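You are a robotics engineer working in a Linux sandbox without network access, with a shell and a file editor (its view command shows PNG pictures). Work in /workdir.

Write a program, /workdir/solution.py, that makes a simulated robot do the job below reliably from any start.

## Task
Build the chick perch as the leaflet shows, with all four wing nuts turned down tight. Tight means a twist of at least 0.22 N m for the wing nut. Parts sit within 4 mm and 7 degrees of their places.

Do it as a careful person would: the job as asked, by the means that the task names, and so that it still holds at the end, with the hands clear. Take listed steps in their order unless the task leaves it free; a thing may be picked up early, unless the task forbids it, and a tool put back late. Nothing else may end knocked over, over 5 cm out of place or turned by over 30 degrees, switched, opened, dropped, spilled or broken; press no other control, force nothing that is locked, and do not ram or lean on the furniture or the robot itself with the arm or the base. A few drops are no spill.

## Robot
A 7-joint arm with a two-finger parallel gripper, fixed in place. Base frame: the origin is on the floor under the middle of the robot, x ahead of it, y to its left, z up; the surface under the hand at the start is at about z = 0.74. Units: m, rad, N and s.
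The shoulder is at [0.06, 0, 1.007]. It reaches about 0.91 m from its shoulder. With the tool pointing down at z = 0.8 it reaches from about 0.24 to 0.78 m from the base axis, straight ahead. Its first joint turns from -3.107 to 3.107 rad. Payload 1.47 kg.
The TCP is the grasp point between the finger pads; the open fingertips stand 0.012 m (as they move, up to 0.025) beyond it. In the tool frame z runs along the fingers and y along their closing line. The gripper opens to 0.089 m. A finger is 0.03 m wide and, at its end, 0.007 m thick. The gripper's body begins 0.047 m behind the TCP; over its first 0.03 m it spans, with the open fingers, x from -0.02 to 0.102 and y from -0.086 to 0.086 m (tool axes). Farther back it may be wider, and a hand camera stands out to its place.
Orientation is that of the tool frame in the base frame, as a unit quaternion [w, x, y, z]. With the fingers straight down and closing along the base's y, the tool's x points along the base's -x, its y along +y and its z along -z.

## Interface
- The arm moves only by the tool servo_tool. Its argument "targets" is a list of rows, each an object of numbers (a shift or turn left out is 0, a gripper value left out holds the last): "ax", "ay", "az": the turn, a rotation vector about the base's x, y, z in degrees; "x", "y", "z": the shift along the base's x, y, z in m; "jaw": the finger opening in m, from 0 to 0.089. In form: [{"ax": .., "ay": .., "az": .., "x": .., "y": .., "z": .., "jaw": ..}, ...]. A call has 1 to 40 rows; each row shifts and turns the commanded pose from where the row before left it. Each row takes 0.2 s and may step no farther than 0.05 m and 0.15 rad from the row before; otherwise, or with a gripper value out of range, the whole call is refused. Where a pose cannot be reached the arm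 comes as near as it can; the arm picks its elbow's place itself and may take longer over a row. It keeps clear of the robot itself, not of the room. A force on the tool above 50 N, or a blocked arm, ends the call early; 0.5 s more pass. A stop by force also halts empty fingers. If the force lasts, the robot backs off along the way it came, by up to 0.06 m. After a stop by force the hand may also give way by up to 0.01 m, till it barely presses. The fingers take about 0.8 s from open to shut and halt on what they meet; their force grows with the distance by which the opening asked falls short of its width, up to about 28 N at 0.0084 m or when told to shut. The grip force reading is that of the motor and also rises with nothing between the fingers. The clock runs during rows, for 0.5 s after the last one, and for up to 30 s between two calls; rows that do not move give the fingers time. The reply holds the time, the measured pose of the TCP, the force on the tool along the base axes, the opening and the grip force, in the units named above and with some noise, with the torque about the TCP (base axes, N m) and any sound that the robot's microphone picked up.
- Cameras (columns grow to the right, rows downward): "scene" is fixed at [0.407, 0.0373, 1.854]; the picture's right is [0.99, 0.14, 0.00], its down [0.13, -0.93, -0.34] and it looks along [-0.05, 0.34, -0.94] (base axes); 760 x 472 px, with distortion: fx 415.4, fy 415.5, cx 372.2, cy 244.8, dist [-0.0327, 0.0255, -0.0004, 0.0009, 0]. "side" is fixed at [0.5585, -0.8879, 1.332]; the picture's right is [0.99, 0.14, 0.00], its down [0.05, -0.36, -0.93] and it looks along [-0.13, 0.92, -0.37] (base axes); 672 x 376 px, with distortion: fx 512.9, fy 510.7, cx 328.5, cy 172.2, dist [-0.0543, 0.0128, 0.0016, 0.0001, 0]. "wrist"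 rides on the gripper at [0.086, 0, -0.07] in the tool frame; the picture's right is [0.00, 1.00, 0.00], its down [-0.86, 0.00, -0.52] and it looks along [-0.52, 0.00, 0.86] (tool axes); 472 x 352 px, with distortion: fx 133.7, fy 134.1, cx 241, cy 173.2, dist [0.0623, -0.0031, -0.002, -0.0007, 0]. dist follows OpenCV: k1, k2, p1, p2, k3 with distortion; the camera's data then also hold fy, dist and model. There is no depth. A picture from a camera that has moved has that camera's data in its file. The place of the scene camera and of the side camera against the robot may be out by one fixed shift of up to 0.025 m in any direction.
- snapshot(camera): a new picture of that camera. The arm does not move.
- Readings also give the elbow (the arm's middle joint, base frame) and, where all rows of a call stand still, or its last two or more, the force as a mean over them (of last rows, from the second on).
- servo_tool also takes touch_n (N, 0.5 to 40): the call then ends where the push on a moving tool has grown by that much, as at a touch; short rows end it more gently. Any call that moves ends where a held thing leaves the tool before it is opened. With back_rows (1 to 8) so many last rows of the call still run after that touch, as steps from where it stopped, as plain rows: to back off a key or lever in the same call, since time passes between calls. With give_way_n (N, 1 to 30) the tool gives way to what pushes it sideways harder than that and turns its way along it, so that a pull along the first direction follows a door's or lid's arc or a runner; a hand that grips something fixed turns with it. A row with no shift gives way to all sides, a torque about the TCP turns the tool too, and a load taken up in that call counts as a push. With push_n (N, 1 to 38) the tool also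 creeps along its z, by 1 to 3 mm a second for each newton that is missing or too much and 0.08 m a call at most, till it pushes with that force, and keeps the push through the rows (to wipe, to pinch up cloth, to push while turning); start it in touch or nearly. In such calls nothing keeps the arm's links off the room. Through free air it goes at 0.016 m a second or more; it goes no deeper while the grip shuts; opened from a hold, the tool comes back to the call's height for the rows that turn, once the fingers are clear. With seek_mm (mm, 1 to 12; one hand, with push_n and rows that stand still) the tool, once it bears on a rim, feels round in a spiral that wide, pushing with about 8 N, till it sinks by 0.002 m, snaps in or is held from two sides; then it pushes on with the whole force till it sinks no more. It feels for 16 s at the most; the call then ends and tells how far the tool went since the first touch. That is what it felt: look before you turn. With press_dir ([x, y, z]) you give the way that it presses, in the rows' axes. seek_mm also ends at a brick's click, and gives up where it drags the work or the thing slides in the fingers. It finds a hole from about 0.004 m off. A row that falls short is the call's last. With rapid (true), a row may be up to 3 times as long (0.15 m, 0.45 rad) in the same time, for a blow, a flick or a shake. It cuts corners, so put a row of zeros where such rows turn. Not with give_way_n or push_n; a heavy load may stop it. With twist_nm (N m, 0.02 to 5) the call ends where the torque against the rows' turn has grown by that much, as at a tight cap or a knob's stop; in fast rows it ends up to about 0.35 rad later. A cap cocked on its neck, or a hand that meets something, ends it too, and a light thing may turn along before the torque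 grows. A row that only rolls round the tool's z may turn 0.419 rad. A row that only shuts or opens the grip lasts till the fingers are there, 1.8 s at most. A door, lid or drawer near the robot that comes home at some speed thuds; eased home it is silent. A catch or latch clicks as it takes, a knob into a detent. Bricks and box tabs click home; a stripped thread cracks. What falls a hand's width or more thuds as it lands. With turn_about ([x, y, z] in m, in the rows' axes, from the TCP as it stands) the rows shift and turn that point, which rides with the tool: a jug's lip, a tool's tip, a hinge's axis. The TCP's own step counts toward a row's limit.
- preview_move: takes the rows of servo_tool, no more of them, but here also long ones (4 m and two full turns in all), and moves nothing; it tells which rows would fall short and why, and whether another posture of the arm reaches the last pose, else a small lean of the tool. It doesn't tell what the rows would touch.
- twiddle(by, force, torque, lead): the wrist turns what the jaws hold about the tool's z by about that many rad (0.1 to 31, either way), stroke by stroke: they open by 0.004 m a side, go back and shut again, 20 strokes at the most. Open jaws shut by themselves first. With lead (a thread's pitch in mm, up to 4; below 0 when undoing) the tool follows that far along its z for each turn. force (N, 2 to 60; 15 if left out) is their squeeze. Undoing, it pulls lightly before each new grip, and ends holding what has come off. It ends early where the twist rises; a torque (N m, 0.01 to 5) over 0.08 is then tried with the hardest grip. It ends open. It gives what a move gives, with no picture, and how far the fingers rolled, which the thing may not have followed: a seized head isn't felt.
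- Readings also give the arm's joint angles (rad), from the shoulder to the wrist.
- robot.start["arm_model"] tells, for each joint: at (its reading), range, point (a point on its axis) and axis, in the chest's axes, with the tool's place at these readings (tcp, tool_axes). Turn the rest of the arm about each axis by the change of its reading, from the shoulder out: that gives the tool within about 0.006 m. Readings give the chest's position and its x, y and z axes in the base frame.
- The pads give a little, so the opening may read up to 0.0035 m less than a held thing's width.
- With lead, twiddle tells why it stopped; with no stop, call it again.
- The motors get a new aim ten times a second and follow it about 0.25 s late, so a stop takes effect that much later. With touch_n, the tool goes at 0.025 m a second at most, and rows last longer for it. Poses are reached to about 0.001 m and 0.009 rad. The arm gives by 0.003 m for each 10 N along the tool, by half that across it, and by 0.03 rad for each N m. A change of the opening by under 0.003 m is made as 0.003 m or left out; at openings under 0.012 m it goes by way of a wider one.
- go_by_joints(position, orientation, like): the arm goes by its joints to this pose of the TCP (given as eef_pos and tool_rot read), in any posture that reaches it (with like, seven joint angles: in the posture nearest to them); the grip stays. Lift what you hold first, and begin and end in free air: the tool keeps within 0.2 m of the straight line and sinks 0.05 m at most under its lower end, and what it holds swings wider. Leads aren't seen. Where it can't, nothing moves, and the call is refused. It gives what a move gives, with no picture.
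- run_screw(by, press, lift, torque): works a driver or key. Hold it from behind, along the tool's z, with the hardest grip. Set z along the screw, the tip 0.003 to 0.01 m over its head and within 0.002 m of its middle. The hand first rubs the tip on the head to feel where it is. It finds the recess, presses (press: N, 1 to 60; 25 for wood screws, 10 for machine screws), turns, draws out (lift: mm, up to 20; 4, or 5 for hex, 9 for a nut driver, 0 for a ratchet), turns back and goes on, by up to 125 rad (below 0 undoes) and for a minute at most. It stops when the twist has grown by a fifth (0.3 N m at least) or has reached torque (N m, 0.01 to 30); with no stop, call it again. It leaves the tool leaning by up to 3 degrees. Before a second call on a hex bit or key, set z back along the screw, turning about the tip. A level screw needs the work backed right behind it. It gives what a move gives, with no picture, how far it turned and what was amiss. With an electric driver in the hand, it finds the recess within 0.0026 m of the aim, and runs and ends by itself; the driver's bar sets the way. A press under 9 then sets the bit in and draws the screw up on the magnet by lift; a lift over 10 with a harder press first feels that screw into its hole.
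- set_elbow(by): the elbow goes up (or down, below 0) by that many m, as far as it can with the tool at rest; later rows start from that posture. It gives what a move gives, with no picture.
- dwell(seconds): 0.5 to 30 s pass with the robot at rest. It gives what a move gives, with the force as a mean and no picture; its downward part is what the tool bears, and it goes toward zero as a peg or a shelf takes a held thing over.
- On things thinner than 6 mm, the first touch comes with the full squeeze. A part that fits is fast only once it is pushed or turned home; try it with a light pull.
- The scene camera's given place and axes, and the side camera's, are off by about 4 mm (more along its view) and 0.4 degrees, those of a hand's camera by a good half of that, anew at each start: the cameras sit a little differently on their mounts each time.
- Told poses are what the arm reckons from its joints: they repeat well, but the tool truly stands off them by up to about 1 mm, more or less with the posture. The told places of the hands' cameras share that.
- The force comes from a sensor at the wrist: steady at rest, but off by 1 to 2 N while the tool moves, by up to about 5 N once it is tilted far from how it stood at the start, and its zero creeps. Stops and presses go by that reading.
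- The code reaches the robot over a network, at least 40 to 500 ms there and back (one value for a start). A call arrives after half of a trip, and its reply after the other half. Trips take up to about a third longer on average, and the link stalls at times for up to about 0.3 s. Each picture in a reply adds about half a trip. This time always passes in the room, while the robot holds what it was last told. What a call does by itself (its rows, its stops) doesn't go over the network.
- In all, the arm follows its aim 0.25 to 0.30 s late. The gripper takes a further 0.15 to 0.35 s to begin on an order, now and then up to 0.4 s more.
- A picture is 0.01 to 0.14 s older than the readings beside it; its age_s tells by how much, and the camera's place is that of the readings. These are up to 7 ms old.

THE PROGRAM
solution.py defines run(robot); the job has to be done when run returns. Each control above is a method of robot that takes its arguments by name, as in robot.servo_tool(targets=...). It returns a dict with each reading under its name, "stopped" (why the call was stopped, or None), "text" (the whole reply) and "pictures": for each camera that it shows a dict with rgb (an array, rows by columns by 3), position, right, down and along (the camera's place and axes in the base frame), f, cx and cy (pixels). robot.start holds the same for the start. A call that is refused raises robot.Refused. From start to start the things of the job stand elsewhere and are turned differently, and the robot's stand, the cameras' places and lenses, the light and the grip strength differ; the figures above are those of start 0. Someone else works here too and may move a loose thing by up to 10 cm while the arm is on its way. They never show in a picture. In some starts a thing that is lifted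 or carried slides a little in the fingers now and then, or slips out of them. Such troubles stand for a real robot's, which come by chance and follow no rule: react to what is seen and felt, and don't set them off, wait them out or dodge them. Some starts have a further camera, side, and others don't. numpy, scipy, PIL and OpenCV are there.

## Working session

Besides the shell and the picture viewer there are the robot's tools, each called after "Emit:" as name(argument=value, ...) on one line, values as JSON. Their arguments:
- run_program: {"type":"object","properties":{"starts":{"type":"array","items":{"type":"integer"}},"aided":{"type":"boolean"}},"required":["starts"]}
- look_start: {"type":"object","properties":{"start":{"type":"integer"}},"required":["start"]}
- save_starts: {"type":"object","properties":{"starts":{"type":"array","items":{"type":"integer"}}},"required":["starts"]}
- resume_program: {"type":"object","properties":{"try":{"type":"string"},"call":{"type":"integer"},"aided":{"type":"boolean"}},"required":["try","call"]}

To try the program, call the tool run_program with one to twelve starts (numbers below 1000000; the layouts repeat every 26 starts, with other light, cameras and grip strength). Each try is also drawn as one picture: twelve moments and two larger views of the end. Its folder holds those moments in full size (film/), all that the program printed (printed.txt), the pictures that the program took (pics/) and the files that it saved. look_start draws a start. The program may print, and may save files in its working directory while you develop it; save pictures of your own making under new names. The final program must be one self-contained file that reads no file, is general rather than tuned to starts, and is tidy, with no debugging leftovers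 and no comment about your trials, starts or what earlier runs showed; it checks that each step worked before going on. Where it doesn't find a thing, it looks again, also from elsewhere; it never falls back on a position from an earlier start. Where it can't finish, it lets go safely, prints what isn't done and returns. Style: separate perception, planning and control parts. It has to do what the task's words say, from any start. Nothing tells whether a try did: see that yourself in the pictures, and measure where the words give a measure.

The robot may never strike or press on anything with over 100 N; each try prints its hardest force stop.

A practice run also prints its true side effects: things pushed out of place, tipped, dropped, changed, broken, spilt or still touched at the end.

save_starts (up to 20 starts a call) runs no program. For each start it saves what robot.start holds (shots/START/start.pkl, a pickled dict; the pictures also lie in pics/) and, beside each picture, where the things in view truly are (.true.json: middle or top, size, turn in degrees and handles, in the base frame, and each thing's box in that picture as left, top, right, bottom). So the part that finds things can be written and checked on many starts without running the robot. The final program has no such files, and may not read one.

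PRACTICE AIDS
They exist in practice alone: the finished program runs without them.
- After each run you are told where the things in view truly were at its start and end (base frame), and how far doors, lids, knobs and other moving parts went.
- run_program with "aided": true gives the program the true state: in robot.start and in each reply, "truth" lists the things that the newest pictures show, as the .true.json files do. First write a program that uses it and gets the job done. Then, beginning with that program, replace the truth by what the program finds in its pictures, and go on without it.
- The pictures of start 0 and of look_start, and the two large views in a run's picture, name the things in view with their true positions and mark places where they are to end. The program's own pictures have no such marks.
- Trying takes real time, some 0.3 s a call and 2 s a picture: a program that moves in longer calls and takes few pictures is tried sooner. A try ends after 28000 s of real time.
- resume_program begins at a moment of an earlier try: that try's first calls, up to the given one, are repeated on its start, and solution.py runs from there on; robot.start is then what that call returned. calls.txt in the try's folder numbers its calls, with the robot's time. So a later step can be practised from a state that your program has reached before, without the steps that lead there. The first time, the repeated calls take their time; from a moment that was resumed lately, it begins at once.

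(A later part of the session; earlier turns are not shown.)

```bash
cd /workdir/dev; cat src/d_scene.py; cat src/h_steps.py
```

```text
LEAST_SCORE = {BASE: 0.55, LEAFLET: 0.3, PALE_RAIL: 0.6, STAINED_RAIL: 0.4, SPACER: 0.45, PEG: 0.35, NUT: 0.12,
               CUP: 0.4, MIRROR: 0.3, HOLDER: 0.12}
CLOSE_SCORE = 0.3                       # the least for a part that stands upright and is seen from close by
KIT = {PALE_RAIL: 1, STAINED_RAIL: 2, MIRROR: 1, CUP: 1, SPACER: 6, PEG: 2, NUT: 4}


def cell_for(shape):
    """A map's cell that suits the size of a shape's features."""
    return {BASE: 0.005, LEAFLET: 0.007, NUT: 0.0015}.get(shape, 0.003 if shape in (*RAILS, HOLDER) else 0.002)


def feet_of(shape):
    """The heights at which a loose part may stand: on the table and, for some, in the holder."""
    return (TABLE, TABLE + SOCKET_Z) if shape in SOCKETS else (TABLE,)


def is_upright(shape, pose):
    return max(lean_of(pose) * shape.height, abs(shape.skin[:, :2] @ pose[2, :2]).max()) < 0.002


def plainest(shape, pose):
    """Of the poses in which a thing looks the same, the one that is simplest to plan with."""
    pose = pose @ shift(*shape.middle)
    (x, y, z), away = place_of(pose), away_at(place_of(pose))
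    if shape in (SPACER, *RAILS) and pose[:3, 2] @ (UP - 0.2 * away) < 0:
        pose = pose @ turn(x=np.pi)
    if is_upright(shape, pose):
        pose = standing(x, y, yaw_of(pose), z)
    elif shape.period == 0:
        level = np.cross(UP, pose[:3, 2] - 0.001 * away)
        pose = standing(x, y, np.arctan2(level[1], level[0]), z) @ turn(x=lean_of(pose))
    return pose @ shift(*-shape.middle)


def refitted(shape, pose, views, things, spread, **options):
    """A fit, after which a rail that lies flat is put right along itself."""
    pose, score = fit(shape, pose, views, things, spread, **options)
    return Sighting(slid(pose, views).pose if shape in RAILS and lean_of(pose) < 0.5 else pose, score)


def refined(shape, pose, views, things):
    """A sighting of a thing at rest, fitted to the views from a first guess."""
    twist = min(0.15, 0.004 / shape.radius)
    if is_upright(shape, pose):
        return refitted(shape, pose, views, things, (0.004, 0.004, 0.0005, 0, 0, twist * (shape.period > 0)))
    return refitted(shape, pose, views, things, (0.003, 0.003, 0.0007, 0.03, 0.03, twist),
                    pivot=shift(*apply(pose, shape.middle)))


def refined_in_hand(shape, pose, view, things, slide):
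    """The pose of a held thing, which may have slid so far down the pads or, if it is long, swung in them."""
    pads = view.tool @ shift(z=fingertip(view.gap) - 0.008)
    pads[:3, 2] = way_out(view.tool)
    pads[:3, 0] = np.cross(pads[:3, 1], pads[:3, 2])
    spread = {**dict.fromkeys(RAILS, (0.001, 0.0004, slide, 0.005, 0.03, 0.005)),
              PEG: (0.0005, 0.0002, slide, 0.04, 0.06, 0),
              MIRROR: (0.0005, 0.0002, slide, 0, 0.015, 0)}.get(shape, (0.0005, 0.0002, slide, 0, 0, 0))
    return refitted(shape, pose, [view], things, spread, reaches=(5, 3, 2, 1.5), pivot=pads).pose


class Scene:
    """What is known of the table and the things on it."""

    def __init__(self):
        self.things = [Thing(ROBOT_FOOT, standing(*SHOULDER[:2]))]
        self.table = None
        self.base = None

    @classmethod
    def from_overview(cls, views):
        """The table, the base and the leaflet, as far as views from high above show them."""
        scene = cls()
        scene.trace_table(views)
        for shape in (BASE, LEAFLET):
            for pose, _ in scene.sightings(shape, views, scene.middle, 0.7, scene.things):
                scene.add(shape, pose)
        scene.base = next((thing for thing in scene.things if thing.shape is BASE), None)
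        if scene.base:
            scene.fit_base(scene.base.pose, views)
        return scene

    @property
    def complete(self):
        return {BASE, LEAFLET} <= {thing.shape for thing in self.things}

    @property
    def built(self):
        return [thing for thing in self.things if thing.shape in KIT and not thing.loose]

    def add(self, shape, pose, loose=False):
        self.things.append(Thing(shape, pose, loose))
        return self.things[-1]

    def without(self, *left_out):
        return [thing for thing in self.things if thing not in left_out]

    def known(self, *left_out):
        return [thing for thing in self.without(*left_out) if not thing.lost]

    def loose(self, shape):
        return [thing for thing in self.things if thing.loose and thing.shape is shape]

    def within_table(self, points):
        """How far points lie inside the table's outline."""
        frame, half = self.table
        return (half - abs(apply(inv(frame), points)[..., :2])).min(-1)

    @property
    def middle(self):
        return place_of(self.table[0])

    def trace_table(self, views):
        """The table is the least rectangle round the largest stretch of cloth, taken across what lies on it."""
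        steps = np.arange(-1.1, 1.1, 0.008)
        cloth = ndimage.binary_opening(from_above(views, "cloth", TABLE, steps, steps)[0] > 0.5, iterations=2)
        labels, _ = ndimage.label(ndimage.binary_dilation(cloth, iterations=8))
        rows, columns = np.nonzero(cloth & (labels == np.argmax(np.bincount(labels.ravel(), cloth.ravel()))))
        points = np.stack([steps[columns], steps[rows]], 1)
        boxes = {yaw: np.percentile(points @ turn(z=yaw)[:2, :2], [0.4, 99.6], axis=0) for yaw in np.arange(90) * DEG}
        yaw = min(boxes, key=lambda yaw: np.ptp(boxes[yaw], axis=0).prod())
        self.table = turn(z=yaw) @ standing(*boxes[yaw].mean(0)), np.ptp(boxes[yaw], axis=0) / 2

    def move_base(self, pose):
        """Puts the base, with all that is built onto it, at a new pose."""
        motion = pose @ inv(self.base.pose)
        for thing in [self.base, *self.built]:
            thing.pose = motion @ thing.pose

    def fit_base(self, guess, views):
        pose, score = fit(BASE, guess, views, [], (0.01, 0.01, 0, 0, 0, 0.05), (5, 4, 3, 2))
        if score > LEAST_MATCH:
            self.move_base(pose)

    def find_base(self, views):
        """Finds the base anew after it has been moved."""
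        self.fit_base(spot(BASE, views, self.base.place, 0.15, cell=cell_for(BASE))[0].pose, views)

    def sightings(self, shape, views, middle, span, apart_from, foot=TABLE, most=1):
        """Poses of an upright shape that none of the given things accounts for, the likeliest first."""
        found, taken = [], list(apart_from)
        rough = (LEAFLET, ROBOT_FOOT) if shape is NUT else (LEAFLET, ROBOT_FOOT, HOLDER)
        covers = [thing for thing in taken if thing.shape not in rough]
        for pose, score in spot(shape, views, middle, span, covers, foot, cell_for(shape), most=60):
            core = apply(pose, [0, 0, 0.8 * shape.height])
            on_table = self.within_table(apply(pose, shape.core)).min() > -0.03
            if score > LEAST_SCORE[shape] and on_table and distances(core[None], taken)[0] > 0.002:
                pose, match = refined(shape, pose, views, apart_from) if shape in KIT else (pose, 1)
                if match > LEAST_MATCH:
                    found.append(Sighting(pose, score * match))
                    taken.append(Thing(shape, pose))
            if len(found) > most + 2:
                break
        return sorted(found, key=lambda sighting: -sighting.score)[:most]

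    def find_holder(self, views):
        """Finds the holder, which shows by the cup and the mirror in it and keeps both square; False if it does not."""
        guess, score = spot(HOLDER, views, self.middle, 0.7, self.things, cell=cell_for(HOLDER))[0]
        if score < LEAST_SCORE[HOLDER]:
            return False
        cup, mirror = (place_of(refined(shape, guess @ socket, views, self.things).pose)
                       for shape, socket in SOCKETS.items())
        guess = standing(*cup[:2], np.arctan2(mirror[0] - cup[0], cup[1] - mirror[1]))
        parts = [self.add(shape, guess @ socket, loose=True) for shape, socket in SOCKETS.items()]
        holder = self.add(HOLDER, fit(HOLDER, guess, views, self.things, (0.001, 0.001, 0, 0, 0, 0.03)).pose)
        for thing, place in zip(parts, (cup, mirror)):
            thing.pose = standing(*place[:2], yaw_of(holder.pose), place[2])
        return True

    def take_stock(self, views):
        """Finds the parts of the kit that stand on the table; those that do not show count as lost."""
        for shape, count in KIT.items():
            if shape not in SOCKETS:
                for pose, _ in self.sightings(shape, views, self.middle, 0.7, self.things, most=count):
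                    self.add(shape, pose, loose=True)
        for peg in self.loose(PEG):     # one that touches something may be leaning on it
            if distances(apply(peg.pose, PEG.skin), self.known(peg)).min() < 0.004:
                peg.lose()
        for shape, count in KIT.items():
            for _ in range(count - len(self.loose(shape))):
                self.add(shape, standing(*self.middle[:2], z=TABLE - shape.height), loose=True).lose()

    def check(self, thing, view):
        """Brings a loose thing's pose up to date from a close view; if it is not there, it is lost."""
        shape, others = thing.shape, self.known(thing)
        if is_upright(shape, thing.pose):
            for pose, score in self.sightings(shape, [view], thing.place, 0.02, others, thing.place[2]):
                if score > CLOSE_SCORE:
                    twist = yaw_of(pose) - yaw_of(thing.pose)
                    twist = (twist + shape.period / 2) % shape.period - shape.period / 2 if shape.period else 0.0
                    thing.pose = shift(*place_of(pose) - thing.place) @ thing.pose @ turn(z=twist)
                    return
        if thing.astray:
            thing.pose = refined(shape, thing.pose, [view], others).pose
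        if not (thing.astray and shows(thing, view, others)):
            thing.lose()

    def gone_from(self, view):
        """The loose things near the camera at whose places a view shows nothing but the cloth."""
        gone = []
        for thing in self.known():
            if thing.loose and norm((thing.place - place_of(view.camera))[:2]) < 0.16:
                bare, seen = bare_share(thing, view, self.known(thing))
                if seen > 0.5 and bare > (0.92 if thing.shape in SHINY else 0.7):
                    gone.append(thing)
        return gone

    def search(self, thing, views, point, span=0.22):
        """The best sighting of a lost thing near a point, however it may lie."""
        shape, others = thing.shape, self.known(thing)
        clues = [Clues(view, others, self.within_table) for view in views]
        under_rails = [other for other in others if other.loose or other.shape is not STAINED_RAIL]
        found = [search(shape, clues, things, point, span) for things in (others, under_rails)]
        for foot in feet_of(shape):
            for pose, _ in self.sightings(shape, views, point, span, others, foot):
                score = likeness(shape, pose[None, :3, :3], apply(pose, shape.middle)[None], clues)[0]
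                found.append(Sighting(pose, 1.2 * score))
        pose, score = best_of(found)
        if shape in RAILS:
            pose = aligned(shape, pose, views, others)
        return Sighting(plainest(shape, refined(shape, plainest(shape, pose), views, others).pose), score)

    def built_at(self, shape, x, y):
        """The part of a kind that is built in at a place on the base, or None."""
        place = apply(self.base.pose, [x, y, 0])
        near = (thing for thing in self.built if norm((thing.place - place)[:2]) < 0.02)
        return next((thing for thing in near if thing.shape is shape), None)

    def over_seat(self, thing, seat, height, views):
        """The best sighting of a part at its seat, or up to some height over it."""
        twists = range(0, 180, 15) if thing.shape is NUT else (0,)
        spread = (0.0015, 0.0015, 0.002, 0, 0, 0.05)
        return best_of(fit(thing.shape, shift(z=rise) @ pose, views, self.known(thing), spread)
                       for rise, pose in product(np.arange(0, height + 0.003, 0.005), spun(seat, twists)))


ATTEMPTS = 8
HOLE_MATCH = 0.42
LEEWAY = 0.02                                           # the arm must be able to hold a part so far over its mouth
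TIGHT_TWIST = 0.4                                       # N m; well over what the task calls tight
CLEAR_OF_WINGS, ROUND_THE_HUB = 0.048, 0.021            # openings of the fingers about a wing nut
WING_LAG = 33 * DEG                                     # how far pads round the hub turn before they meet the wings
FIRST_ROLL, THREADING = 150 * DEG, 230 * DEG            # the wrist's roll when a nut meets its bolt, and its first turn


class Builder(Worker):
    """Carries out the leaflet's steps. A seat is the pose of a part that is built in, and its mouth is how much
    higher the part is when it just clears what it goes onto."""

    # ---------------------------------------------------------------- what all steps share

    def build_in(self, shape, owner, seat, twists, mouth, insert, early=0.0):
        """Fetches a part and has insert bring it to its seat on the owner; the hand goes no lower than early over it.

        insert lets go of the part and tells whether it was felt to go home.
        """
        seats, rise = spun(shift(z=early) @ seat, twists), mouth - early + LEEWAY
        if not self.held:
            self.fetch(shape, [owner.pose @ seat for seat in seats], rise)
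        thing = self.held
        chosen = seating(self.grip, self.width, [owner.pose @ seat for seat in seats], self.obstacles(), rise)
        if chosen is None:
            raise Setback(f"the {shape.name} cannot be brought to its place")
        seat = shift(z=-early) @ inv(owner.pose) @ chosen
        try:
            self.present(owner, seat, mouth)
            felt = insert(owner.pose @ seat)
        except Slip:
            if norm((thing.place - place_of(owner.pose @ seat))[:2]) > 0.02:
                raise
            felt = False
        self.confirm(thing, owner.pose @ seat, mouth, felt)
        return thing

    def present(self, owner, seat, mouth):
        """Holds the part just over its mouth, and measures both on the way there."""
        arm, scene = self.arm, self.scene
        views = []
        for rise, back in ((0.035, 0.05), (0.007, 0.0)):
            tool = shift(z=mouth + rise) @ owner.pose @ seat @ inv(self.grip)
            if back:
                self.go(clear_above(shift(*-back * tool[:2, 0]) @ tool, self.outline(), self.obstacles()))
            else:                       # gently, as the part may have slid down in the fingers
                self.go(shift(z=LEEWAY - rise) @ tool)
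                arm.lower_to(tool[2, 3], 3, 0.004)
            views.append(arm.look())
            self.sight_held(views[-1])
            if self.held.shape in RAILS and slid(self.held.pose, views[-1:], 0.002).score < HOLE_MATCH:
                self.held.lose()
                raise Setback("the rail's hole is not where it seemed to be")
            self.sight_base(views, apply(owner.pose, place_of(seat)))
            if owner is not scene.base:
                spread, pivot = (0.002, 0.001, 0.0003, 0, 0, 0.005), owner.pose @ shift(*place_of(seat))
                owner.pose = fit(owner.shape, owner.pose, views, scene.known(owner), spread, (3, 2, 1.5), pivot).pose

    def work_in(self, seat, touch, near=0.004, pace=0.002, review=None, wall=np.inf):
        """Lowers the held part to its seat, and feels round for the way on wherever it is held up.

        review, if given, is called at each such touch. A sideways push of wall tells that the part is in
        after all, and only seems held up because it has slid down in the fingers.
        """
        arm = self.arm
        aim, least, lift, unloaded = seat, np.inf, 0.0, arm.force
        while True:
            floor = (seat @ inv(self.grip))[2, 3]
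            self.hover(aim, lift=lift)
            enclosed = lift and norm((arm.force - unloaded)[:2]) > wall
            arm.lower_to(floor - 0.003, touch, pace)
            if near < arm.height - floor < least - GRID:
                arm.lower_to(floor - 0.003, touch + 2, pace / 2)
            self.check_hold()
            left = arm.height - floor
            if left <= near or enclosed:
                return
            if left < least - GRID:
                least, aims = left, probes(aim)
            aim, lift = next(aims, None), 0.003
            if aim is None:
                raise Setback(f"the {self.held.shape.name} does not go in")
            if review:
                review()

    def confirm(self, thing, seat, mouth, felt):
        """Looks whether a part that is out of the hand sits at its seat, and if so counts it as built in."""
        scene, name = self.scene, thing.shape.name
        views = [self.arm.look()]
        pose, score = scene.over_seat(thing, seat, 0.0, views)
        if not (felt and score > 0.5 and norm(place_of(pose) - place_of(seat)) < 0.003):
            thing.pose = shift(z=mouth) @ seat
            aside = place_of(seat) - apply(scene.base.pose, [-0.02, 0, place_of(seat)[2] - TABLE])
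            views.append(self.look_from(apply(seat, thing.shape.middle) + 0.08 * aside / norm(aside) + 0.14 * UP))
            pose, score = scene.over_seat(thing, seat, mouth, views)
        thing.pose, thing.loose, thing.lost = pose, True, False
        if score < (0.25 if felt else 0.4):
            thing.lose()
            raise Setback(f"the {name} is not at its place")
        if norm(place_of(pose) - place_of(seat)) > 0.004:
            thing.astray = True
            raise Setback(f"the {name} has not gone home")
        thing.pose, thing.loose = shift(z=seat[2, 3] - pose[2, 3]) @ pose, False

    # ---------------------------------------------------------------- ways to put a part in; each lets go of it

    def slide_on(self, seat, touch, early=0.0, near=0.004, pace=0.002):
        self.work_in(shift(z=early) @ seat, touch, near, pace, wall=2.5)
        self.let_go()
        return True

    def sight_tip(self, top, aside):
        """Measures a peg that has missed its hole: the touch tells its height, and a look from aside its lean."""
        arm, sunk = self.arm, top - self.held.place[2]
        if sunk < 0.004:
            self.grip = inv(arm.tool) @ shift(z=sunk) @ self.held.pose
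            arm.follow([shift(z=0.004) @ arm.aim], [shift(*aside + 0.004 * UP) @ arm.aim])
            self.sight_held(arm.look(), slide=0.0002)

    def push_peg(self, seat, side):
        """Works the peg into the rail and on into the runner, and pushes it home with the fingertips."""
        arm = self.arm
        review = partial(self.sight_tip, seat[2, 3] + PEG_HEAD, -0.02 * side * self.scene.base.pose[:3, 1])
        self.work_in(shift(z=PEG_HEAD - 0.011) @ seat, 2.5, pace=0.0008, review=review)
        runner_hole = apply(self.scene.base.pose, [NOTCH_X, side * HOLE_Y, 0])
        self.work_in(standing(*runner_hole[:2], yaw_of(seat), seat[2, 3] + 0.009), 5, 0.005)
        arm.send([np.r_[2 * GRID * UP, 0, 0, 0]])
        if arm.feel(0.005 * arm.tool[:3, 1], 2, 0.0005):
            raise Setback("no hole holds the peg from the side")
        self.let_go()
        press = hand_down(np.r_[runner_hole[:2], seat[2, 3] + PEG.height + fingertip(0.0)], yaw_of(arm.tool))
        arm.send([0.0, *pieces(step_between(arm.aim, shift(z=0.02) @ press), 0.01)])
        for push in (14, 24):
            arm.lower_to(press[2, 3] - 0.006, push)
            if (proud := arm.height - press[2, 3]) < 0.003:
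                break
        arm.send([*pieces(np.r_[0.02 * UP, 0, 0, 0], 0.01), 0.04])
        return abs(proud) < 0.003

    def hang_on_bolts(self, seat):
        """Lowers a rail, tipped a little, so that first one hole and then the other is felt onto its bolt."""
        arm = self.arm
        first = np.array([HOLE_Y * np.sign(self.grip[0, 0]), 0, 0])     # the hole on the camera's side
        pitch = turn(y=1.5 * DEG * np.sign(first[0]))
        aim, point, steps = seat @ pitch, first, iter(spiral(3))
        middle, floor, lift = aim, (seat @ inv(self.grip))[2, 3], 0.0
        unloaded = arm.torque
        while True:
            self.hover(aim, point, lift)
            arm.lower_to(floor + 0.01, 3)
            self.check_hold()
            if arm.height < floor + 0.013:
                return self.slide_on(aim @ inv(pitch), 5)
            if point is first:
                arm.send([np.r_[-GRID * UP, 0, 0, 0], STILL, STILL])
                if (arm.torque - unloaded) @ np.cross(seat[:3, :3] @ first, UP) < 0:
                    middle, point, steps = aim, -first, iter(spiral(3))
            step, lift = next(steps, None), 0.003
            if step is None:
                raise Setback("the rail does not go over the bolts")
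            along, across = (seat[:2, :2].T @ step) * GRID
            if point is first:
                aim = shift(*step * GRID) @ middle
            else:
                aim = middle @ shift(along) @ shift(*first) @ turn(z=-across / (2 * first[0])) @ shift(*-first)

    def thread_on(self, seat):
        """Turns the held nut onto its bolt until a light pull no longer lifts it."""
        arm = self.arm
        floor = (seat @ inv(self.grip))[2, 3]
        for step in [np.zeros(2), *spiral(1)]:
            self.hover(shift(*step * 1.5 * GRID) @ seat)
            arm.lower_to(floor - 0.006, 3)
            self.check_hold()
            arm.send(arm.rolling(-THREADING), push_n=4)
            height, gap = arm.height, arm.gap
            arm.feel(0.006 * UP, 7, 0.001)
            if arm.height < height + 0.0025 or arm.gap < gap - 0.0004:      # held down, or the hub's taper slides
                self.held = None
                arm.send([CLEAR_OF_WINGS])
                return True
            arm.send([np.r_[0.003 * UP, 0, 0, 0], *arm.rolling(THREADING)])
        raise Setback("the wing nut does not take the thread")

    def run_down(self, foot):
        """Turns a started nut down to its foot's place and then tight; False if the twist never rises.

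        On the way down the pads stand loose round the hub and only push the wings along.
        """
        arm = self.arm
        goal = hand_down(foot + (0.003 + fingertip(0.016)) * UP, azimuth(foot) + FIRST_ROLL - THREADING)
        self.open_to(CLEAR_OF_WINGS)
        if norm(step_between(arm.tool, goal)) > 0.05:
            self.go(shift(z=0.025) @ goal)
            arm.feel_to(goal, 6)
        arm.settle(goal)
        lag, tight = 0.0, False
        for _ in range(16):
            roll = to_polar(arm.aim)[3]
            back = lag + np.pi * (roll + lag + np.pi < ROLL_LIMIT)
            stroke, lag = FIRST_ROLL - THREADING - WING_LAG - roll - back, WING_LAG
            if not arm.send([CLEAR_OF_WINGS, *arm.rolling(back), STILL, ROUND_THE_HUB, *arm.rolling(stroke)],
                            twist_nm=0.15):
                arm.send([CLEAR_OF_WINGS, *arm.rolling(WING_LAG), STILL, 0.0])
                lag, tight = 0.0, not arm.send(arm.rolling(-60 * DEG, 2 * DEG), twist_nm=TIGHT_TWIST)
                if tight:
                    break
        arm.send([CLEAR_OF_WINGS])
        arm.feel(0.03 * UP, 5, 0.005)
        return tight

    # ---------------------------------------------------------------- the leaflet's steps

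    def lay_pale_rail(self):
        self.build_in(PALE_RAIL, self.scene.base, standing(NOTCH_X, 0, 90 * DEG, NOTCH_Z), ALONG, RUNNER_Z - NOTCH_Z,
                      partial(self.slide_on, touch=3, near=0.0015))

    def set_peg(self, side):
        rail = self.scene.built_at(PALE_RAIL, NOTCH_X, 0)
        hole = side * HOLE_Y * np.sign(rail.pose[:3, 0] @ self.scene.base.pose[:3, 1])
        self.build_in(PEG, rail, shift(hole, 0, RAIL_Z - PEG_HEAD), ALL_ROUND, PEG_HEAD,
                      partial(self.push_peg, side=side), early=0.007)

    def set_spacer(self, x, side, level):
        foot = RUNNER_Z + level * SPACER_Z
        mouth = BOLT_TOP[x] - foot
        early = max(0.0, mouth - 0.088)                 # a long bolt would meet the gripper's body
        self.build_in(SPACER, self.scene.base, shift(x, side * HOLE_Y, foot), ALL_ROUND, mouth,
                      partial(self.slide_on, touch=3, early=early, near=0.006), early)

    def hang_rail(self, x, level):
        foot = RUNNER_Z + level * SPACER_Z
        self.build_in(STAINED_RAIL, self.scene.base, standing(x, 0, 90 * DEG, foot), ALONG, BOLT_TOP[x] - foot + 0.002,
                      self.hang_on_bolts)

    def screw_nut(self, x, side, level):
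        base, bolt = self.scene.base, shift(x, side * HOLE_Y, BOLT_TOP[x])
        nut = self.scene.built_at(NUT, x, side * HOLE_Y)
        if nut is None:
            self.fetch(NUT, spun(base.pose @ bolt, ALL_ROUND), LEEWAY)
            twist = azimuth(place_of(base.pose @ bolt)) + FIRST_ROLL - yaw_of(base.pose @ inv(self.grip))
            nut = self.build_in(NUT, base, bolt, (twist / DEG,), 0.0, self.thread_on)
        foot = apply(base.pose, [x, side * HOLE_Y, RUNNER_Z + level * SPACER_Z + RAIL_Z])
        tight = self.run_down(foot)
        self.confirm(nut, shift(*foot), 0.007, tight)
        if not tight:
            raise Setback("the wing nut does not come tight")

    def plug(self, shape, x, level, twists):
        """The bolts keep a rail's socket midway between them."""
        seat = shift(x, 0, RUNNER_Z + level * SPACER_Z + RAIL_Z - STUB)
        self.build_in(shape, self.scene.base, seat, twists, STUB, partial(self.slide_on, touch=2.5, pace=0.001))

    def steps(self):
        """The leaflet's steps in their order, as what each does and how."""
        sides = ((-1, "right"), (1, "left"))
        rows = ((FRONT_X, 1, "front"), (REAR_X, 2, "rear"))
        yield "find the kit", self.survey
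        yield "lay the pale rail in the notches", self.lay_pale_rail
        for side, hand in sides:
            yield f"set the {hand} peg", partial(self.set_peg, side)
        for (x, level, name), (side, hand) in product(
                ((REAR_X, 0, "first rear"), (FRONT_X, 0, "front"), (REAR_X, 1, "second rear")), sides):
            yield f"put the {name} {hand} spacer on its bolt", partial(self.set_spacer, x, side, level)
        for x, level, name in rows:
            yield f"put the {name} stained rail on its bolts", partial(self.hang_rail, x, level)
        for (x, level, name), (side, hand) in product(rows, sides):
            yield f"turn the {name} {hand} wing nut down tight", partial(self.screw_nut, x, side, level)
        yield "put the cup in the front rail", partial(self.plug, CUP, FRONT_X, 1, ALONG + ACROSS)
        yield "put the mirror in the rear rail", partial(self.plug, MIRROR, REAR_X, 2, (-90,))

    def attempt(self, step):
        """Tries a step several times; gives what last went wrong, or None once it has worked."""
        for _ in range(ATTEMPTS):
            try:
                return step()
            except Setback as setback:
                trouble = setback
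                self.recover(setback)
        return trouble


def run(robot):
    builder = Builder(robot)
    steps = list(builder.steps())
    for index, (_, step) in enumerate(steps):
        if trouble := builder.attempt(step):
            print(f"Stopped: {trouble}. Not done: " + "; ".join(name for name, _ in steps[index:]) + ".")
            break
    else:
        print("The chick perch is built.")
    with suppress(Setback):
        builder.withdraw()
```

```bash
cd /workdir/dev; cat src/c_perception.py; cat vw.py; cat build.sh
```

```text
# ======================================================================================
# Perception
# ======================================================================================

Sighting = namedtuple("Sighting", "pose score")
LEAST_MATCH = 0.2                       # the share of its outline that a thing must show
SHINY = (NUT, MIRROR)                   # these may mirror the cloth


def best_of(sightings):
    return max(sightings, key=lambda sighting: sighting.score)


def ramp(values, zero, one):
    return np.clip((values - zero) / (one - zero), 0, 1)


def sample(image, pixels, how=cv2.INTER_LINEAR):
    pixels = pixels.astype(np.float32)
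    return cv2.remap(image, pixels[..., 0], pixels[..., 1], how, borderMode=cv2.BORDER_CONSTANT)


class View:
    """One picture of the hand's camera; mount corrects the camera's told place."""

    BODY_ROW = 268                      # below this row the gripper's body fills the picture

    def __init__(self, picture, tool, gap, mount):
        self.image = cv2.GaussianBlur(np.asarray(picture["rgb"], np.float32), (0, 0), 0.6)
        self.focal = np.array([picture["f"], picture["fy"]])
        self.centre = np.array([picture["cx"], picture["cy"]])
        self.dist = np.array(picture["dist"], float)
        axes = np.stack([picture["right"], picture["down"], picture["along"]], 1)
        self.told = shift(*picture["position"])
        self.told[:3, :3] = Rotation.from_matrix(axes).as_matrix()
        self.camera = self.told @ mount
        self.tool, self.gap = tool, gap
        self.free = self.beside_hand(gap)
        self.colour, self.cues = self.read_colours()

    def project(self, points, camera=None):
        camera = self.camera if camera is None else camera
        local = (points - place_of(camera)) @ camera[:3, :3]
        x, y = (local[..., axis] / np.maximum(local[..., 2], 1e-3) for axis in (0, 1))
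        k1, k2, p1, p2 = self.dist[:4]
        square = np.minimum(x * x + y * y, 6)
        gain = 1 + k1 * square + k2 * square ** 2
        return np.stack([x * gain + 2 * p1 * x * y + p2 * (square + 2 * x * x),
                         y * gain + 2 * p2 * x * y + p1 * (square + 2 * y * y)], -1) * self.focal + self.centre

    def rays(self):
        """The direction in which each pixel looks."""
        pixels = np.indices(self.free.shape)[::-1].reshape(2, -1).T
        flat = cv2.undistortPoints(((pixels - self.centre) / self.focal)[:, None], np.eye(3), self.dist)[:, 0]
        rays = np.c_[flat, np.ones(len(flat))] @ self.camera[:3, :3].T
        return rays / norm(rays, axis=1, keepdims=True)

    def beside_hand(self, gap):
        """1 where the picture shows the room and 0 where it shows the hand."""
        hand = np.zeros(self.image.shape[:2], np.uint8)
        for solid in finger_solids(gap):
            corners = self.project(apply(self.tool, skin(solid, 0.02)))
            cv2.fillConvexPoly(hand, cv2.convexHull(np.round(corners).astype(np.int32)), 1)
        hand[self.BODY_ROW:], hand[:3], hand[:, :3], hand[:, -3:] = 1, 1, 1, 1
        return 1 - cv2.dilate(hand, np.ones((5, 5), np.uint8))

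    def beside(self, things):
        """1 where the picture shows neither the hand nor any of the things."""
        free = self.free.copy()
        for thing in things:
            for points in thing.shape.skins:
                local = apply(inv(self.camera) @ thing.pose, points)
                local = local[norm(local[:, :2], axis=1) < 2.4 * local[:, 2]]
                if len(local):
                    corners = np.round(self.project(apply(self.camera, local))).astype(np.int32)
                    cv2.fillConvexPoly(free, cv2.convexHull(corners), 0)
        return free

    def read_colours(self):
        """Each pixel's redness, blueness and lightness against the cloth, and how much it looks like each material."""
        log = np.log(self.image + 4)
        colour = np.dstack([log[..., 0] - log[..., 1], log[..., 2] - log[..., 1], log[..., 1]])
        green = (colour[..., 0] < -0.1) & (colour[..., 1] < -0.08) & (self.image[..., 1] > 20) & (self.free > 0)
        cloth = np.median(colour[green if green.any() else self.free > 0], 0)
        red, blue, light = np.moveaxis(colour - cloth, 2, 0)
        warm = red + 0.75 * (cloth[0] + 0.35)           # the same for a paler or a deeper green
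        ruddy = warm - 0.3 * light
        vivid = np.clip(1 - 1.35 * (cloth[0] + 0.33) - 0.33 * (cloth[2] - 4.2), 0.55, 1)      # less if washed out
        red = red / vivid
        around = cv2.medianBlur(np.uint8(40 * log[..., 1]), 21) / 40
        gleam = ramp(log[..., 1] - around, 0.25, 0.5) * ramp(blue, 0.1, 0.25)
        cues = {"cloth": ramp(red, 0.3, 0.12) * ramp(blue, 0.5, 0.35) * (1 - gleam),
                "paper": ramp(light, 0.1, 0.4) * ramp(red, 0.1, 0.25) * ramp(blue - warm, -0.35, -0.15),
                "pale": ramp(red, 0.2, 0.35) * ramp(ruddy, 0.7, 0.5) * ramp(light, -0.2, 0.3),
                "stain": ramp(ruddy, 0.5, 0.75) * ramp(warm, 0.4, 0.55),
                "red": ramp(ruddy, 0.9, 1.3),
                "yellow": ramp(blue / vivid, -0.45, -0.8) * ramp(light, -0.1, 0.3) * ramp(red, 0.2, 0.35),
                "shine": ramp(red + light, 0.0, 1.2) * ramp(warm - 0.5 * blue, 0.5, 0.3)}
        return colour - cloth, {name: np.round(255 * cue).astype(np.uint8) for name, cue in cues.items()}

    def find_edges(self, points, tangents, reach):
        """For points on a model's edges: the picture's edge within reach pixels, its normal and its contrast."""
        pixels = self.project(points)
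        along = self.project(points + 1e-4 * tangents) - pixels
        along /= norm(along, axis=1, keepdims=True) + 1e-12
        across = along[:, ::-1] * [-1, 1]
        offsets = np.arange(-reach - 1.5, reach + 1.51, 0.5)
        lines = pixels[:, None] + offsets[:, None] * across[:, None]
        profile = sum(sample(self.image, lines + side * along[:, None], cv2.INTER_CUBIC) for side in (-0.7, 0.7)) / 2
        change = profile[:, 2:] - profile[:, :-2]
        slope, offsets = norm(change, axis=2), offsets[1:-1]
        peaks = (slope[:, 1:-1] >= slope[:, :-2]) & (slope[:, 1:-1] >= slope[:, 2:])
        best = np.argmax(peaks * slope[:, 1:-1] * np.exp(-0.5 * (offsets[1:-1] / reach) ** 2), 1) + 1
        rows = np.arange(len(points))
        before, top, after = (slope[rows, best + step] for step in (-1, 0, 1))
        found = offsets[best] + np.clip(0.25 * (after - before) / np.maximum(2 * top - before - after, 1e-6), -1, 1)
        found += 0.15 * np.sign(change[rows, best].sum(1))          # blur spreads the brighter side
        contrast = top * peaks[rows, best - 1] / (norm(profile[rows, best + 1], axis=1) + 60)
        return pixels + found[:, None] * across, across, contrast


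def from_above(views, cue, height, xs, ys, things=(), slant=1.8):
    """A cue mapped onto a level plane, and where it was seen: the hand and the things given hide it.

    Each spot is taken from the views that look most steeply down on it.
    """
    total, weights = np.zeros((2, len(ys), len(xs)), np.float32)
    for view in views:
        eye = place_of(view.camera) - height * UP
        columns, rows = (np.flatnonzero(abs(axis - at) < slant * eye[2]) for axis, at in ((xs, eye[0]), (ys, eye[1])))
        if len(columns) and len(rows):
            x, y = np.meshgrid(xs[columns], ys[rows])
            pixels = view.project(np.dstack([x, y, 0 * x + height]))
            square = (x - eye[0]) ** 2 + (y - eye[1]) ** 2 + eye[2] ** 2
            weight = sample(view.beside(things), pixels, cv2.INTER_NEAREST) * (eye[2] ** 2 / square) ** 6 / square
            total[np.ix_(rows, columns)] += weight * sample(view.cues[cue], pixels) / 255
            weights[np.ix_(rows, columns)] += weight
    return total / np.maximum(weights, 1e-9), np.float32(weights > 0)


def spot(shape, views, middle, span, things=(), foot=TABLE, cell=0.002, most=1):
    """The places within span of middle that look most like a standing shape, the likeliest first."""
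    margin = int((shape.radius + 0.018) / cell)
    steps = np.arange(-int(span / cell) - margin, int(span / cell) + margin + 1) * cell
    xs, ys = middle[0] + steps, middle[1] + steps
    maps = {(height, cue): from_above(views, cue.split()[-1], foot + height, xs, ys, things)
            for height, cue, _ in shape.patches}
    x, y = np.meshgrid(*[np.arange(-margin, margin + 1) * cell] * 2)
    best, yaws = np.zeros((2, len(steps) - 2 * margin, len(steps) - 2 * margin))
    for yaw in np.arange(0, max(shape.period, 1e-6), np.clip(2.5 * cell / shape.radius, 2 * DEG, 12 * DEG)):
        along, across = x * np.cos(yaw) + y * np.sin(yaw), y * np.cos(yaw) - x * np.sin(yaw)
        score = 1
        for patch in shape.patches:
            region = patch.region(along, across).astype(np.float32)
            cue, seen = (cv2.matchTemplate(layer, region / region.sum(), cv2.TM_CCORR) for layer in maps[patch[:2]])
            share = cue / np.maximum(seen, 0.6)
            score = score * (1 - share - 0.3 * ramp(seen, 0.5, 0) if patch.cue.startswith("no ") else share).clip(0)
        yaws[score > best] = yaw
        best = np.maximum(best, score)
    sightings = []
    smooth = cv2.GaussianBlur(best, (0, 0), 1.5)
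    rows, columns = np.nonzero(smooth == ndimage.maximum_filter(smooth, int(0.015 / cell) | 1))
    for index in np.argsort(-smooth[rows, columns])[:most]:
        row, column = rows[index], columns[index]
        pose = standing(xs[column + margin], ys[row + margin], yaws[row, column], foot)
        sightings.append(Sighting(pose, best[max(row - 1, 0):row + 2, max(column - 1, 0):column + 2].max()))
    return sightings


def cast(solid, start, way):
    """How many times way rays go from start till they enter a solid (infinite if never), and across which axis."""
    way = np.where(abs(way) < 1e-9, 1e-9, way)
    near, far = (solid.middle - solid.half - start) / way, (solid.middle + solid.half - start) / way
    enter, leave = np.minimum(near, far), np.maximum(near, far)
    if solid.round:
        offset, square = (start - solid.middle)[..., :2], (way[:, :2] ** 2).sum(1)
        closest = -(offset * way[:, :2]).sum(1) / square
        miss = ((offset + closest[:, None] * way[:, :2]) ** 2).sum(1)
        half = np.sqrt(np.maximum(solid.half[0] ** 2 - miss, 0) / square)
        enter[:, :2], leave[:, :2] = (closest - half)[:, None], (closest + half)[:, None]
    entry = enter.max(1).clip(0)
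    return np.where(entry < leave.min(1), entry, np.inf), enter.argmax(1)


def hidden(points, eye, things):
    """Which of the points cannot be seen from eye for the things in between."""
    covered = np.zeros(len(points), bool)
    for shape, pose in things:
        start = apply(inv(pose), points)
        for solid in shape.solids:
            covered |= cast(solid, start, apply(inv(pose), eye) - start)[0] < 1
    return covered


def match_edges(shape, pose, view, others, reach):
    """The shape's edge points that show in a view, with the picture's edges next to them."""
    eye = place_of(view.camera)
    outline = shape.outline(apply(inv(pose), eye))
    points = apply(pose, outline[:, :3])
    tangents, outward = outline[:, 3:6] @ pose[:3, :3].T, outline[:, 6:] @ pose[:3, :3].T
    seen = (sample(view.free, view.project(points)[None], cv2.INTER_NEAREST)[0] > 0) & (points[:, 2] > TABLE + 0.005)
    seen &= ((points - eye) @ view.camera[:3, 2] > 0.03) & (norm((points - eye)[:, :2], axis=1) < 0.26)
    seen[seen] = ~hidden((points + 0.001 * outward)[seen], eye, [(shape, pose), *others])
    return (points[seen], *view.find_edges(points[seen], tangents[seen], reach)) if seen.any() else None


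def bare_share(thing, view, things):
    """How much of a thing's place shows the bare cloth in a view, and how much of the place is in sight."""
    eye, points = place_of(view.camera), apply(thing.pose, thing.shape.core)
    pixels = view.project(points)[None]
    seen = (sample(view.free, pixels, cv2.INTER_NEAREST)[0] > 0) & ((points - eye) @ view.camera[:3, 2] > 0.03)
    seen &= ~hidden(points, eye, nearby(thing.shape, thing.pose, things))
    return (sample(view.cues["cloth"], pixels)[0] * seen).sum() / 255 / max(seen.sum(), 1), seen.mean()


def shows(thing, view, things):
    """Whether a view bears out that a thing is at its pose: it covers the cloth there, and has edges."""
    bare, seen = bare_share(thing, view, things)
    edges = fit(thing.shape, thing.pose, [view], things, [0.0005] * 6, (2,)).score
    return seen < 0.2 or (bare < 0.2 or thing.shape in SHINY) and edges > LEAST_MATCH


def nearby(shape, pose, things):
    return [(thing.shape, thing.pose) for thing in things
            if norm((thing.place - place_of(pose))[:2]) < thing.shape.radius + shape.radius + 0.1]


def fit(shape, pose, views, things, spread, reaches=(4, 3, 2, 1.5), pivot=None, calibrate=False):
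    """Moves a pose until the shape's edges lie on the pictures' edges.

    spread is how far the pose may be out, as three shifts and three turns about pivot (by default its own frame).
    Gives a Sighting, whose score is the share of the outline that was matched.
    With calibrate, the camera's mount is fitted too and the views are corrected.
    """
    pivot = pose if pivot is None else pivot
    others = nearby(shape, pose, things)
    spread = np.array([*spread, *([0.004] * 3 + [0.01] * 3 if calibrate else [])]) + 1e-7
    values, score = np.zeros(len(spread)), 0.0

    def motion(trial):
        return pivot @ nudge(trial[:6]) @ inv(pivot)

    def misses(trial, view, points, edges, normals):
        camera = view.told @ nudge(trial[6:]) if calibrate else view.camera
        return ((view.project(apply(motion(trial), points), camera) - edges) * normals).sum(1)

    for reach in reaches:
        rows = []
        for view in views:
            match = match_edges(shape, motion(values) @ pose, view, others, reach)
            if match:
                seen = (view, apply(inv(motion(values)), match[0]), match[1], match[2])
                miss = misses(values, *seen)
                slopes = [(misses(values + step, *seen) - miss) / 1e-6 for step in 1e-6 * np.eye(len(values))]
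                rows.append(np.stack([miss, match[3], *slopes], 1))
        if not rows:
            return Sighting(pose, 0.0)
        rows = np.vstack(rows)
        miss, strength, slopes = rows[:, 0], np.clip(rows[:, 1] / 0.12, 0, 1) ** 2, rows[:, 2:]
        step = np.zeros(len(values))
        for _ in range(6):
            weights = strength / (1 + ((miss + slopes @ step) / (0.35 * reach)) ** 2) ** 2
            step = -np.linalg.solve(slopes.T @ (slopes * weights[:, None]) + np.diag(spread ** -2),
                                    slopes.T @ (weights * miss) + values / spread ** 2)
        values += step
        score = np.mean(strength * (abs(miss + slopes @ step) < 0.7))
        if calibrate:
            for view in views:
                view.camera = view.told @ nudge(values[6:])
    return Sighting(motion(values) @ pose, score)


def colour_change(colours, reference):
    return ramp(norm((colours - reference) * [1, 0.7, 0.45], axis=-1), 0.08, 0.25)


def slid(pose, views, span=0.02, cell=0.0002):
    """A sighting of a rail, moved along itself to where its holes show best; its long edges tell little of that."""
    steps, window = (np.arange(-round(size / cell), round(size / cell) + 1) * cell for size in (span + 0.01, 0.01))
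    odd = np.zeros(len(steps))
    for view, hole in product(views, (-HOLE_Y, HOLE_Y)):
        x, y = np.meshgrid(hole + steps, [0, -0.0015, 0.0015, -0.008, 0.008, -0.011, 0.011])
        pixels = view.project(apply(pose, np.dstack([x, y, 0 * x + RAIL_Z])))
        colours, seen = sample(view.colour, pixels), sample(view.free, pixels, cv2.INTER_NEAREST).min(0)
        detail = norm(np.gradient(pixels[0], axis=0), axis=1) / cell / 1000
        odd += seen * detail.clip(0, 2) * colour_change(colours[:3], colours[3:].mean(0)).mean(0)
    scores = np.convolve(odd, np.clip((RAIL_HOLE - abs(window)) / 0.001, -1, 1), "valid") * cell / (4 * RAIL_HOLE)
    alongs = np.linspace(-span, span, len(scores))
    best = np.argmax(scores - 1.5 * abs(alongs))
    return Sighting(pose @ shift(alongs[best]), scores[best])


def aligned(shape, pose, views, things):
    """The pose of a rail that lies any way, rolled and moved along itself to where the most of its outline shows."""
    def evidence(trial):
        total = 0.0
        for view in views:
            if match := match_edges(shape, trial, view, nearby(shape, trial, things), 2):
                points, edges, normals, contrast = match
                close = abs(((view.project(points) - edges) * normals).sum(1)) < 1
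                total += (close * ramp(contrast, 0, 0.12) ** 2 - 0.3).sum()
        return total

    for _ in range(2):
        pivot = pose @ shift(*shape.middle)
        rolled = (pivot @ turn(x=roll * DEG) @ shift(*-shape.middle) for roll in range(-30, 31, 15))
        pose = max((fit(shape, trial, views, things, (0.003, 0.005, 0.005, 0.2, 0.1, 0.05), (5, 4, 3, 2, 1.5),
                        pivot).pose for trial in rolled), key=evidence)
        pose = max((pose @ shift(along) for along in np.arange(-0.12, 0.121, 0.005)), key=evidence)
    return pose


PLAIN = (BASE, HOLDER, PALE_RAIL, STAINED_RAIL)         # things with large faces of one colour
UNSURE = 0.35                                           # how odd a spot counts that cannot be judged
# The cue that a shape shows above some height, and the share of it that stands out; a nut mirrors what it stands on.
MARKS = {PEG: ("stain", PEG_HEAD, 1), NUT: ("shine", 0, 0.6), CUP: ("red", STUB, 1), STAINED_RAIL: ("stain", 0, 1),
         MIRROR: ("yellow", 0.086, 1), SPACER: ("pale", 0, 1), PALE_RAIL: ("pale", 0, 1)}


class Clues:
    """What a view shows that the known things do not account for."""

    def __init__(self, view, things, within_table):
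        self.view, self.within_table = view, within_table
        depth, faces = self.foresee(things)
        odd = 1 - view.cues["cloth"] / 255
        for face in np.unique(faces[faces > 1]):
            colours = view.colour[faces == face]
            odd[faces == face] = np.maximum(colour_change(colours, np.median(colours, 0)), UNSURE)
        known = (ndimage.minimum_filter(faces, 3) == ndimage.maximum_filter(faces, 3)) & (faces > 0)
        log = np.log(view.image + 25)
        across, down = (cv2.Sobel(log, cv2.CV_32F, *order, scale=1 / 8) for order in ((1, 0), (0, 1)))
        slopes = np.dstack([(across ** 2 - down ** 2).sum(2), 2 * (across * down).sum(2)])      # at twice their angle
        size = norm(slopes, axis=2, keepdims=True) + 1e-9
        slopes = cv2.GaussianBlur(slopes / size * ramp(np.sqrt(size), 0.02, 0.16), (0, 0), 0.7)
        self.layers = np.dstack([depth, np.where(known, odd, UNSURE), slopes]).astype(np.float32)

    def foresee(self, things):
        """For each pixel how far off the known things are, and the number of the plain face it shows (cloth: 1)."""
        eye, rays = place_of(self.view.camera), self.view.rays()
        depth = (TABLE - eye[2]) / np.minimum(rays[:, 2], -0.01)
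        faces = np.where(self.within_table(eye + depth[:, None] * rays) > 0.008, 1, 0)
        for index, thing in enumerate(things):
            into, size = inv(thing.pose), np.hypot(thing.shape.radius, thing.shape.height / 2)
            near = np.flatnonzero(norm(np.cross(rays, thing.middle - eye), axis=1) < size)
            for solid in thing.shape.solids:
                entry, axis = cast(solid, apply(into, eye), rays[near] @ into[:3, :3].T)
                first = entry < depth[near]
                depth[near[first]] = entry[first]
                faces[near[first]] = (2 + 3 * index + axis[first]) * (thing.shape in PLAIN)
        return (layer.reshape(self.view.free.shape) * self.view.free for layer in (depth, faces))

    def at(self, points):
        """For rows of points: their pixels, whether they are in sight, how odd they look and the slopes there."""
        pixels = self.view.project(points)
        layers = sample(self.layers, pixels)
        seen = norm(points - place_of(self.view.camera), axis=-1) < np.minimum(layers[..., 0] + 0.004, 0.38)
        return pixels, seen, layers[..., 1], layers[..., 2:]


def evenly(rows, count):
    return rows[np.linspace(0, len(rows) - 1, count).astype(int)]


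@lru_cache(maxsize=None)
def aspects(shape, count=400):
    """Directions all round a shape, and for each the points and tangents of the edges that show from there."""
    heights, angles = np.linspace(-1, 1, count + 2)[1:-1], np.pi * (3 - 5 ** 0.5) * np.arange(count)
    directions = np.c_[np.sqrt(1 - heights ** 2)[:, None] * np.c_[np.cos(angles), np.sin(angles)], heights]
    table = []
    for eye in shape.middle + directions * (0.14 + shape.radius):
        edges = shape.outline(eye)
        edges = edges[~hidden(edges[:, :3] + 0.001 * edges[:, 6:], eye, [(shape, np.eye(4))])]
        table.append(evenly(edges, 56)[:, :6] - np.r_[shape.middle, 0, 0, 0])
    return directions, np.array(table, np.float32)


def likeness(shape, turns, middles, clues, edges=True):
    """How well the clues bear out each of many poses, given as rotation matrices and the places of the middle."""
    cue, lowest, cover = MARKS[shape]
    back = turns.transpose(0, 2, 1)
    core, marks = (evenly(points - shape.middle, count) @ back + middles[:, None]
                   for points, count in ((shape.core, 29), (shape.skin[shape.skin[:, 2] > lowest], 13)))
    directions, table = aspects(shape)
    sums, counts = np.zeros((2, 3, len(turns)))
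    for clue in clues:
        pixels, seen, _, _ = clue.at(marks)
        tests = [clue.at(core)[1:3], (seen, sample(clue.view.cues[cue], pixels) / 255)]
        if edges:
            towards = ((place_of(clue.view.camera) - middles)[:, None] @ turns)[:, 0]
            outline = table[np.argmax(towards @ directions.T, 1)]
            points = outline[..., :3] @ back + middles[:, None]
            pixels, seen, _, slopes = clue.at(points)
            x, y = np.moveaxis(clue.view.project(points + 0.001 * outline[..., 3:] @ back) - pixels, -1, 0)
            across = slopes[..., 0] * (y * y - x * x) - slopes[..., 1] * 2 * x * y
            tests.append((seen, across / (x * x + y * y + 1e-9)))
        for index, (seen, values) in enumerate(tests):
            sums[index] += (seen * values).mean(1)
            counts[index] += seen.mean(1)
    odd, colour, edge = sums / (counts + 0.5)
    on_table = ramp(clues[0].within_table(middles), 0, 0.03) * (norm((middles - SHOULDER)[:, :2], axis=1) < FULL_REACH)
    return ramp(odd, 0, cover) ** 2 * ramp(colour, -0.04, 0.2) * (edge + 0.1) * on_table


def guesses(shape, clues, relief, middle, span, count, random):
    """Random poses where the clues look odd: turns, middles, and whether each may lie askew."""
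    steps = np.arange(-span, span, 0.003)
    spots = np.dstack([*np.meshgrid(middle[0] + steps, middle[1] + steps), np.zeros([len(steps)] * 2)])
    spots[..., 2] = relief.lack(spots) + 0.006
    pixels, seen, odd, _ = map(np.array, zip(*(clue.at(spots) for clue in clues)))
    colour = np.array([sample(clue.view.cues[MARKS[shape][0]], at) for clue, at in zip(clues, pixels)]) / 255
    odd, colour = (cv2.GaussianBlur((seen * layer).sum(0) / (seen.sum(0) + 0.5), (0, 0), blur)
                   for layer, blur in ((odd, 0.8), (colour, 4)))
    odds = (odd ** 4 * ramp(colour, 0, 0.05)).ravel() + 1e-12
    middles = spots.reshape(-1, 3)[random.choice(len(odds), count, p=odds / odds.sum())]
    askew = random.random(count) < 0.4
    leans = np.where(askew & (random.random(count) < 0.5), np.arccos(random.uniform(-1, 1, count)),
                     random.choice(shape.leans, count))
    yaws, spins = random.uniform(0, 2 * np.pi, (2, count))
    if shape in RAILS:
        angles = np.c_[yaws, askew * random.uniform(-0.75, 0.75, count), leans]
        return Rotation.from_euler("ZYX", angles).as_matrix(), middles, askew
    angles = np.c_[yaws, leans, spins * (askew | (shape.period == 0))]
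    return Rotation.from_euler("ZXZ", angles).as_matrix(), middles, askew


def search(shape, clues, things, middle, span, count=12000):
    """The pose near middle, lying any way on the table or on the things, that the clues bear out best.

    Random guesses are bettered step by step.
    """
    random, relief = np.random.default_rng(int(clues[0].view.image.sum())), Relief(things)
    skin = shape.skin[::len(shape.skin) // 120 + 1] - shape.middle
    levers = np.array([norm(np.delete(skin, axis, 1), axis=1).max() for axis in range(3)])

    def rated(turns, middles, askew, edges=True):
        """Lays the poses onto what is under them, and scores them."""
        middles[:, 2] += relief.lack(skin @ turns.transpose(0, 2, 1) * [0.85, 0.85, 1] + middles[:, None]).max(1)
        return likeness(shape, turns, middles, clues, edges) * np.where(askew, 0.88, 1)

    turns, middles, askew = guesses(shape, clues, relief, middle, span, count, random)
    keep = np.argsort(-rated(turns, middles, askew, edges=False))[:count // 3]
    turns, middles, askew = turns[keep], middles[keep], askew[keep]
    scores = rated(turns, middles, askew)
    for pace, alive in zip(np.geomspace(0.006, 0.0007, 80), np.geomspace(count / 12, 40, 80).astype(int)):
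        keep = np.argsort(-scores)[:alive]
        turns, middles, askew, scores = turns[keep], middles[keep], askew[keep], scores[keep]
        noise = random.normal(0, pace, (alive, 7)) * random.random((alive, 7))
        own = Rotation.from_rotvec(noise[:, :3] / levers * np.c_[askew, askew, askew | (shape.period == 0)])
        new_turns = Rotation.from_rotvec(noise[:, 3:4] / levers.max() * UP).as_matrix() @ turns @ own.as_matrix()
        new_middles = middles + np.c_[noise[:, 4:6], np.zeros(alive)] + turns[..., 0] * noise[:, 6:] * levers[1] / 0.04
        new_scores = rated(new_turns, new_middles, askew)
        better = new_scores > scores
        turns[better], middles[better], scores[better] = new_turns[better], new_middles[better], new_scores[better]
    best = np.argmax(scores)
    pose = shift(*middles[best])
    pose[:3, :3] = turns[best]
    return Sighting(pose @ shift(*-shape.middle), scores[best])
from vis import *
import glob,sys
SH={s.name:s for s in (BASE,PALE_RAIL,STAINED_RAIL,SPACER,PEG,NUT,CUP,MIRROR,HOLDER,LEAFLET,ROBOT_FOOT)}
def recs(run):
    f=open(glob.glob(f'/workdir/runs/{run}*/views.pkl')[0],'rb'); out=[]
    while True:
        try: out.append(pickle.load(f))
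        except EOFError: return out
def view(r,mount=None):
    p=dict(r['pic']); p['rgb']=cv2.imdecode(p['rgb'],1)
    return View(p,r['tool'],r['gap'],r['mount'] if mount is None else mount)
def edges(shape,pose,v,others=()):
    m=match_edges(shape,pose,v,list(others),2); return None if m is None else m[0]
def full(r,s=2,mark=True):
    v=view(r); im=cv2.resize(np.clip(v.image[:275]*1.25,0,255).astype(np.uint8),None,fx=s,fy=s,interpolation=cv2.INTER_CUBIC)
    if mark:
        th=[(SH[n],p) for n,p,l in r['things'] if n not in('robot','leaflet')]
        for sh,p in th:
            e=edges(sh,p,v,[t for t in th if t[1] is not p])
            if e is not None:
                for u in v.project(e): cv2.circle(im,tuple(((u+.5)*s-.5).round().astype(int)),0,(255,0,255),-1)
    return im
if __name__=='__main__':
    R=recs(sys.argv[1]); n=list(map(int,sys.argv[2:]))
    save('a',grid([full(R[i],2 if len(n)<=2 else 1.5 if len(n)<=6 else 1) for i in n],1 if len(n)==1 else 2 if len(n)<=6 else 3))
#!/bin/bash
cd /workdir/dev; cat src/[a-z]_*.py > sol.py
if [ "$1" = test ]; then cat sol.py harness.py > ../solution.py; fi
if [ "$1" = final ]; then cp sol.py ../solution.py; fi
true
```

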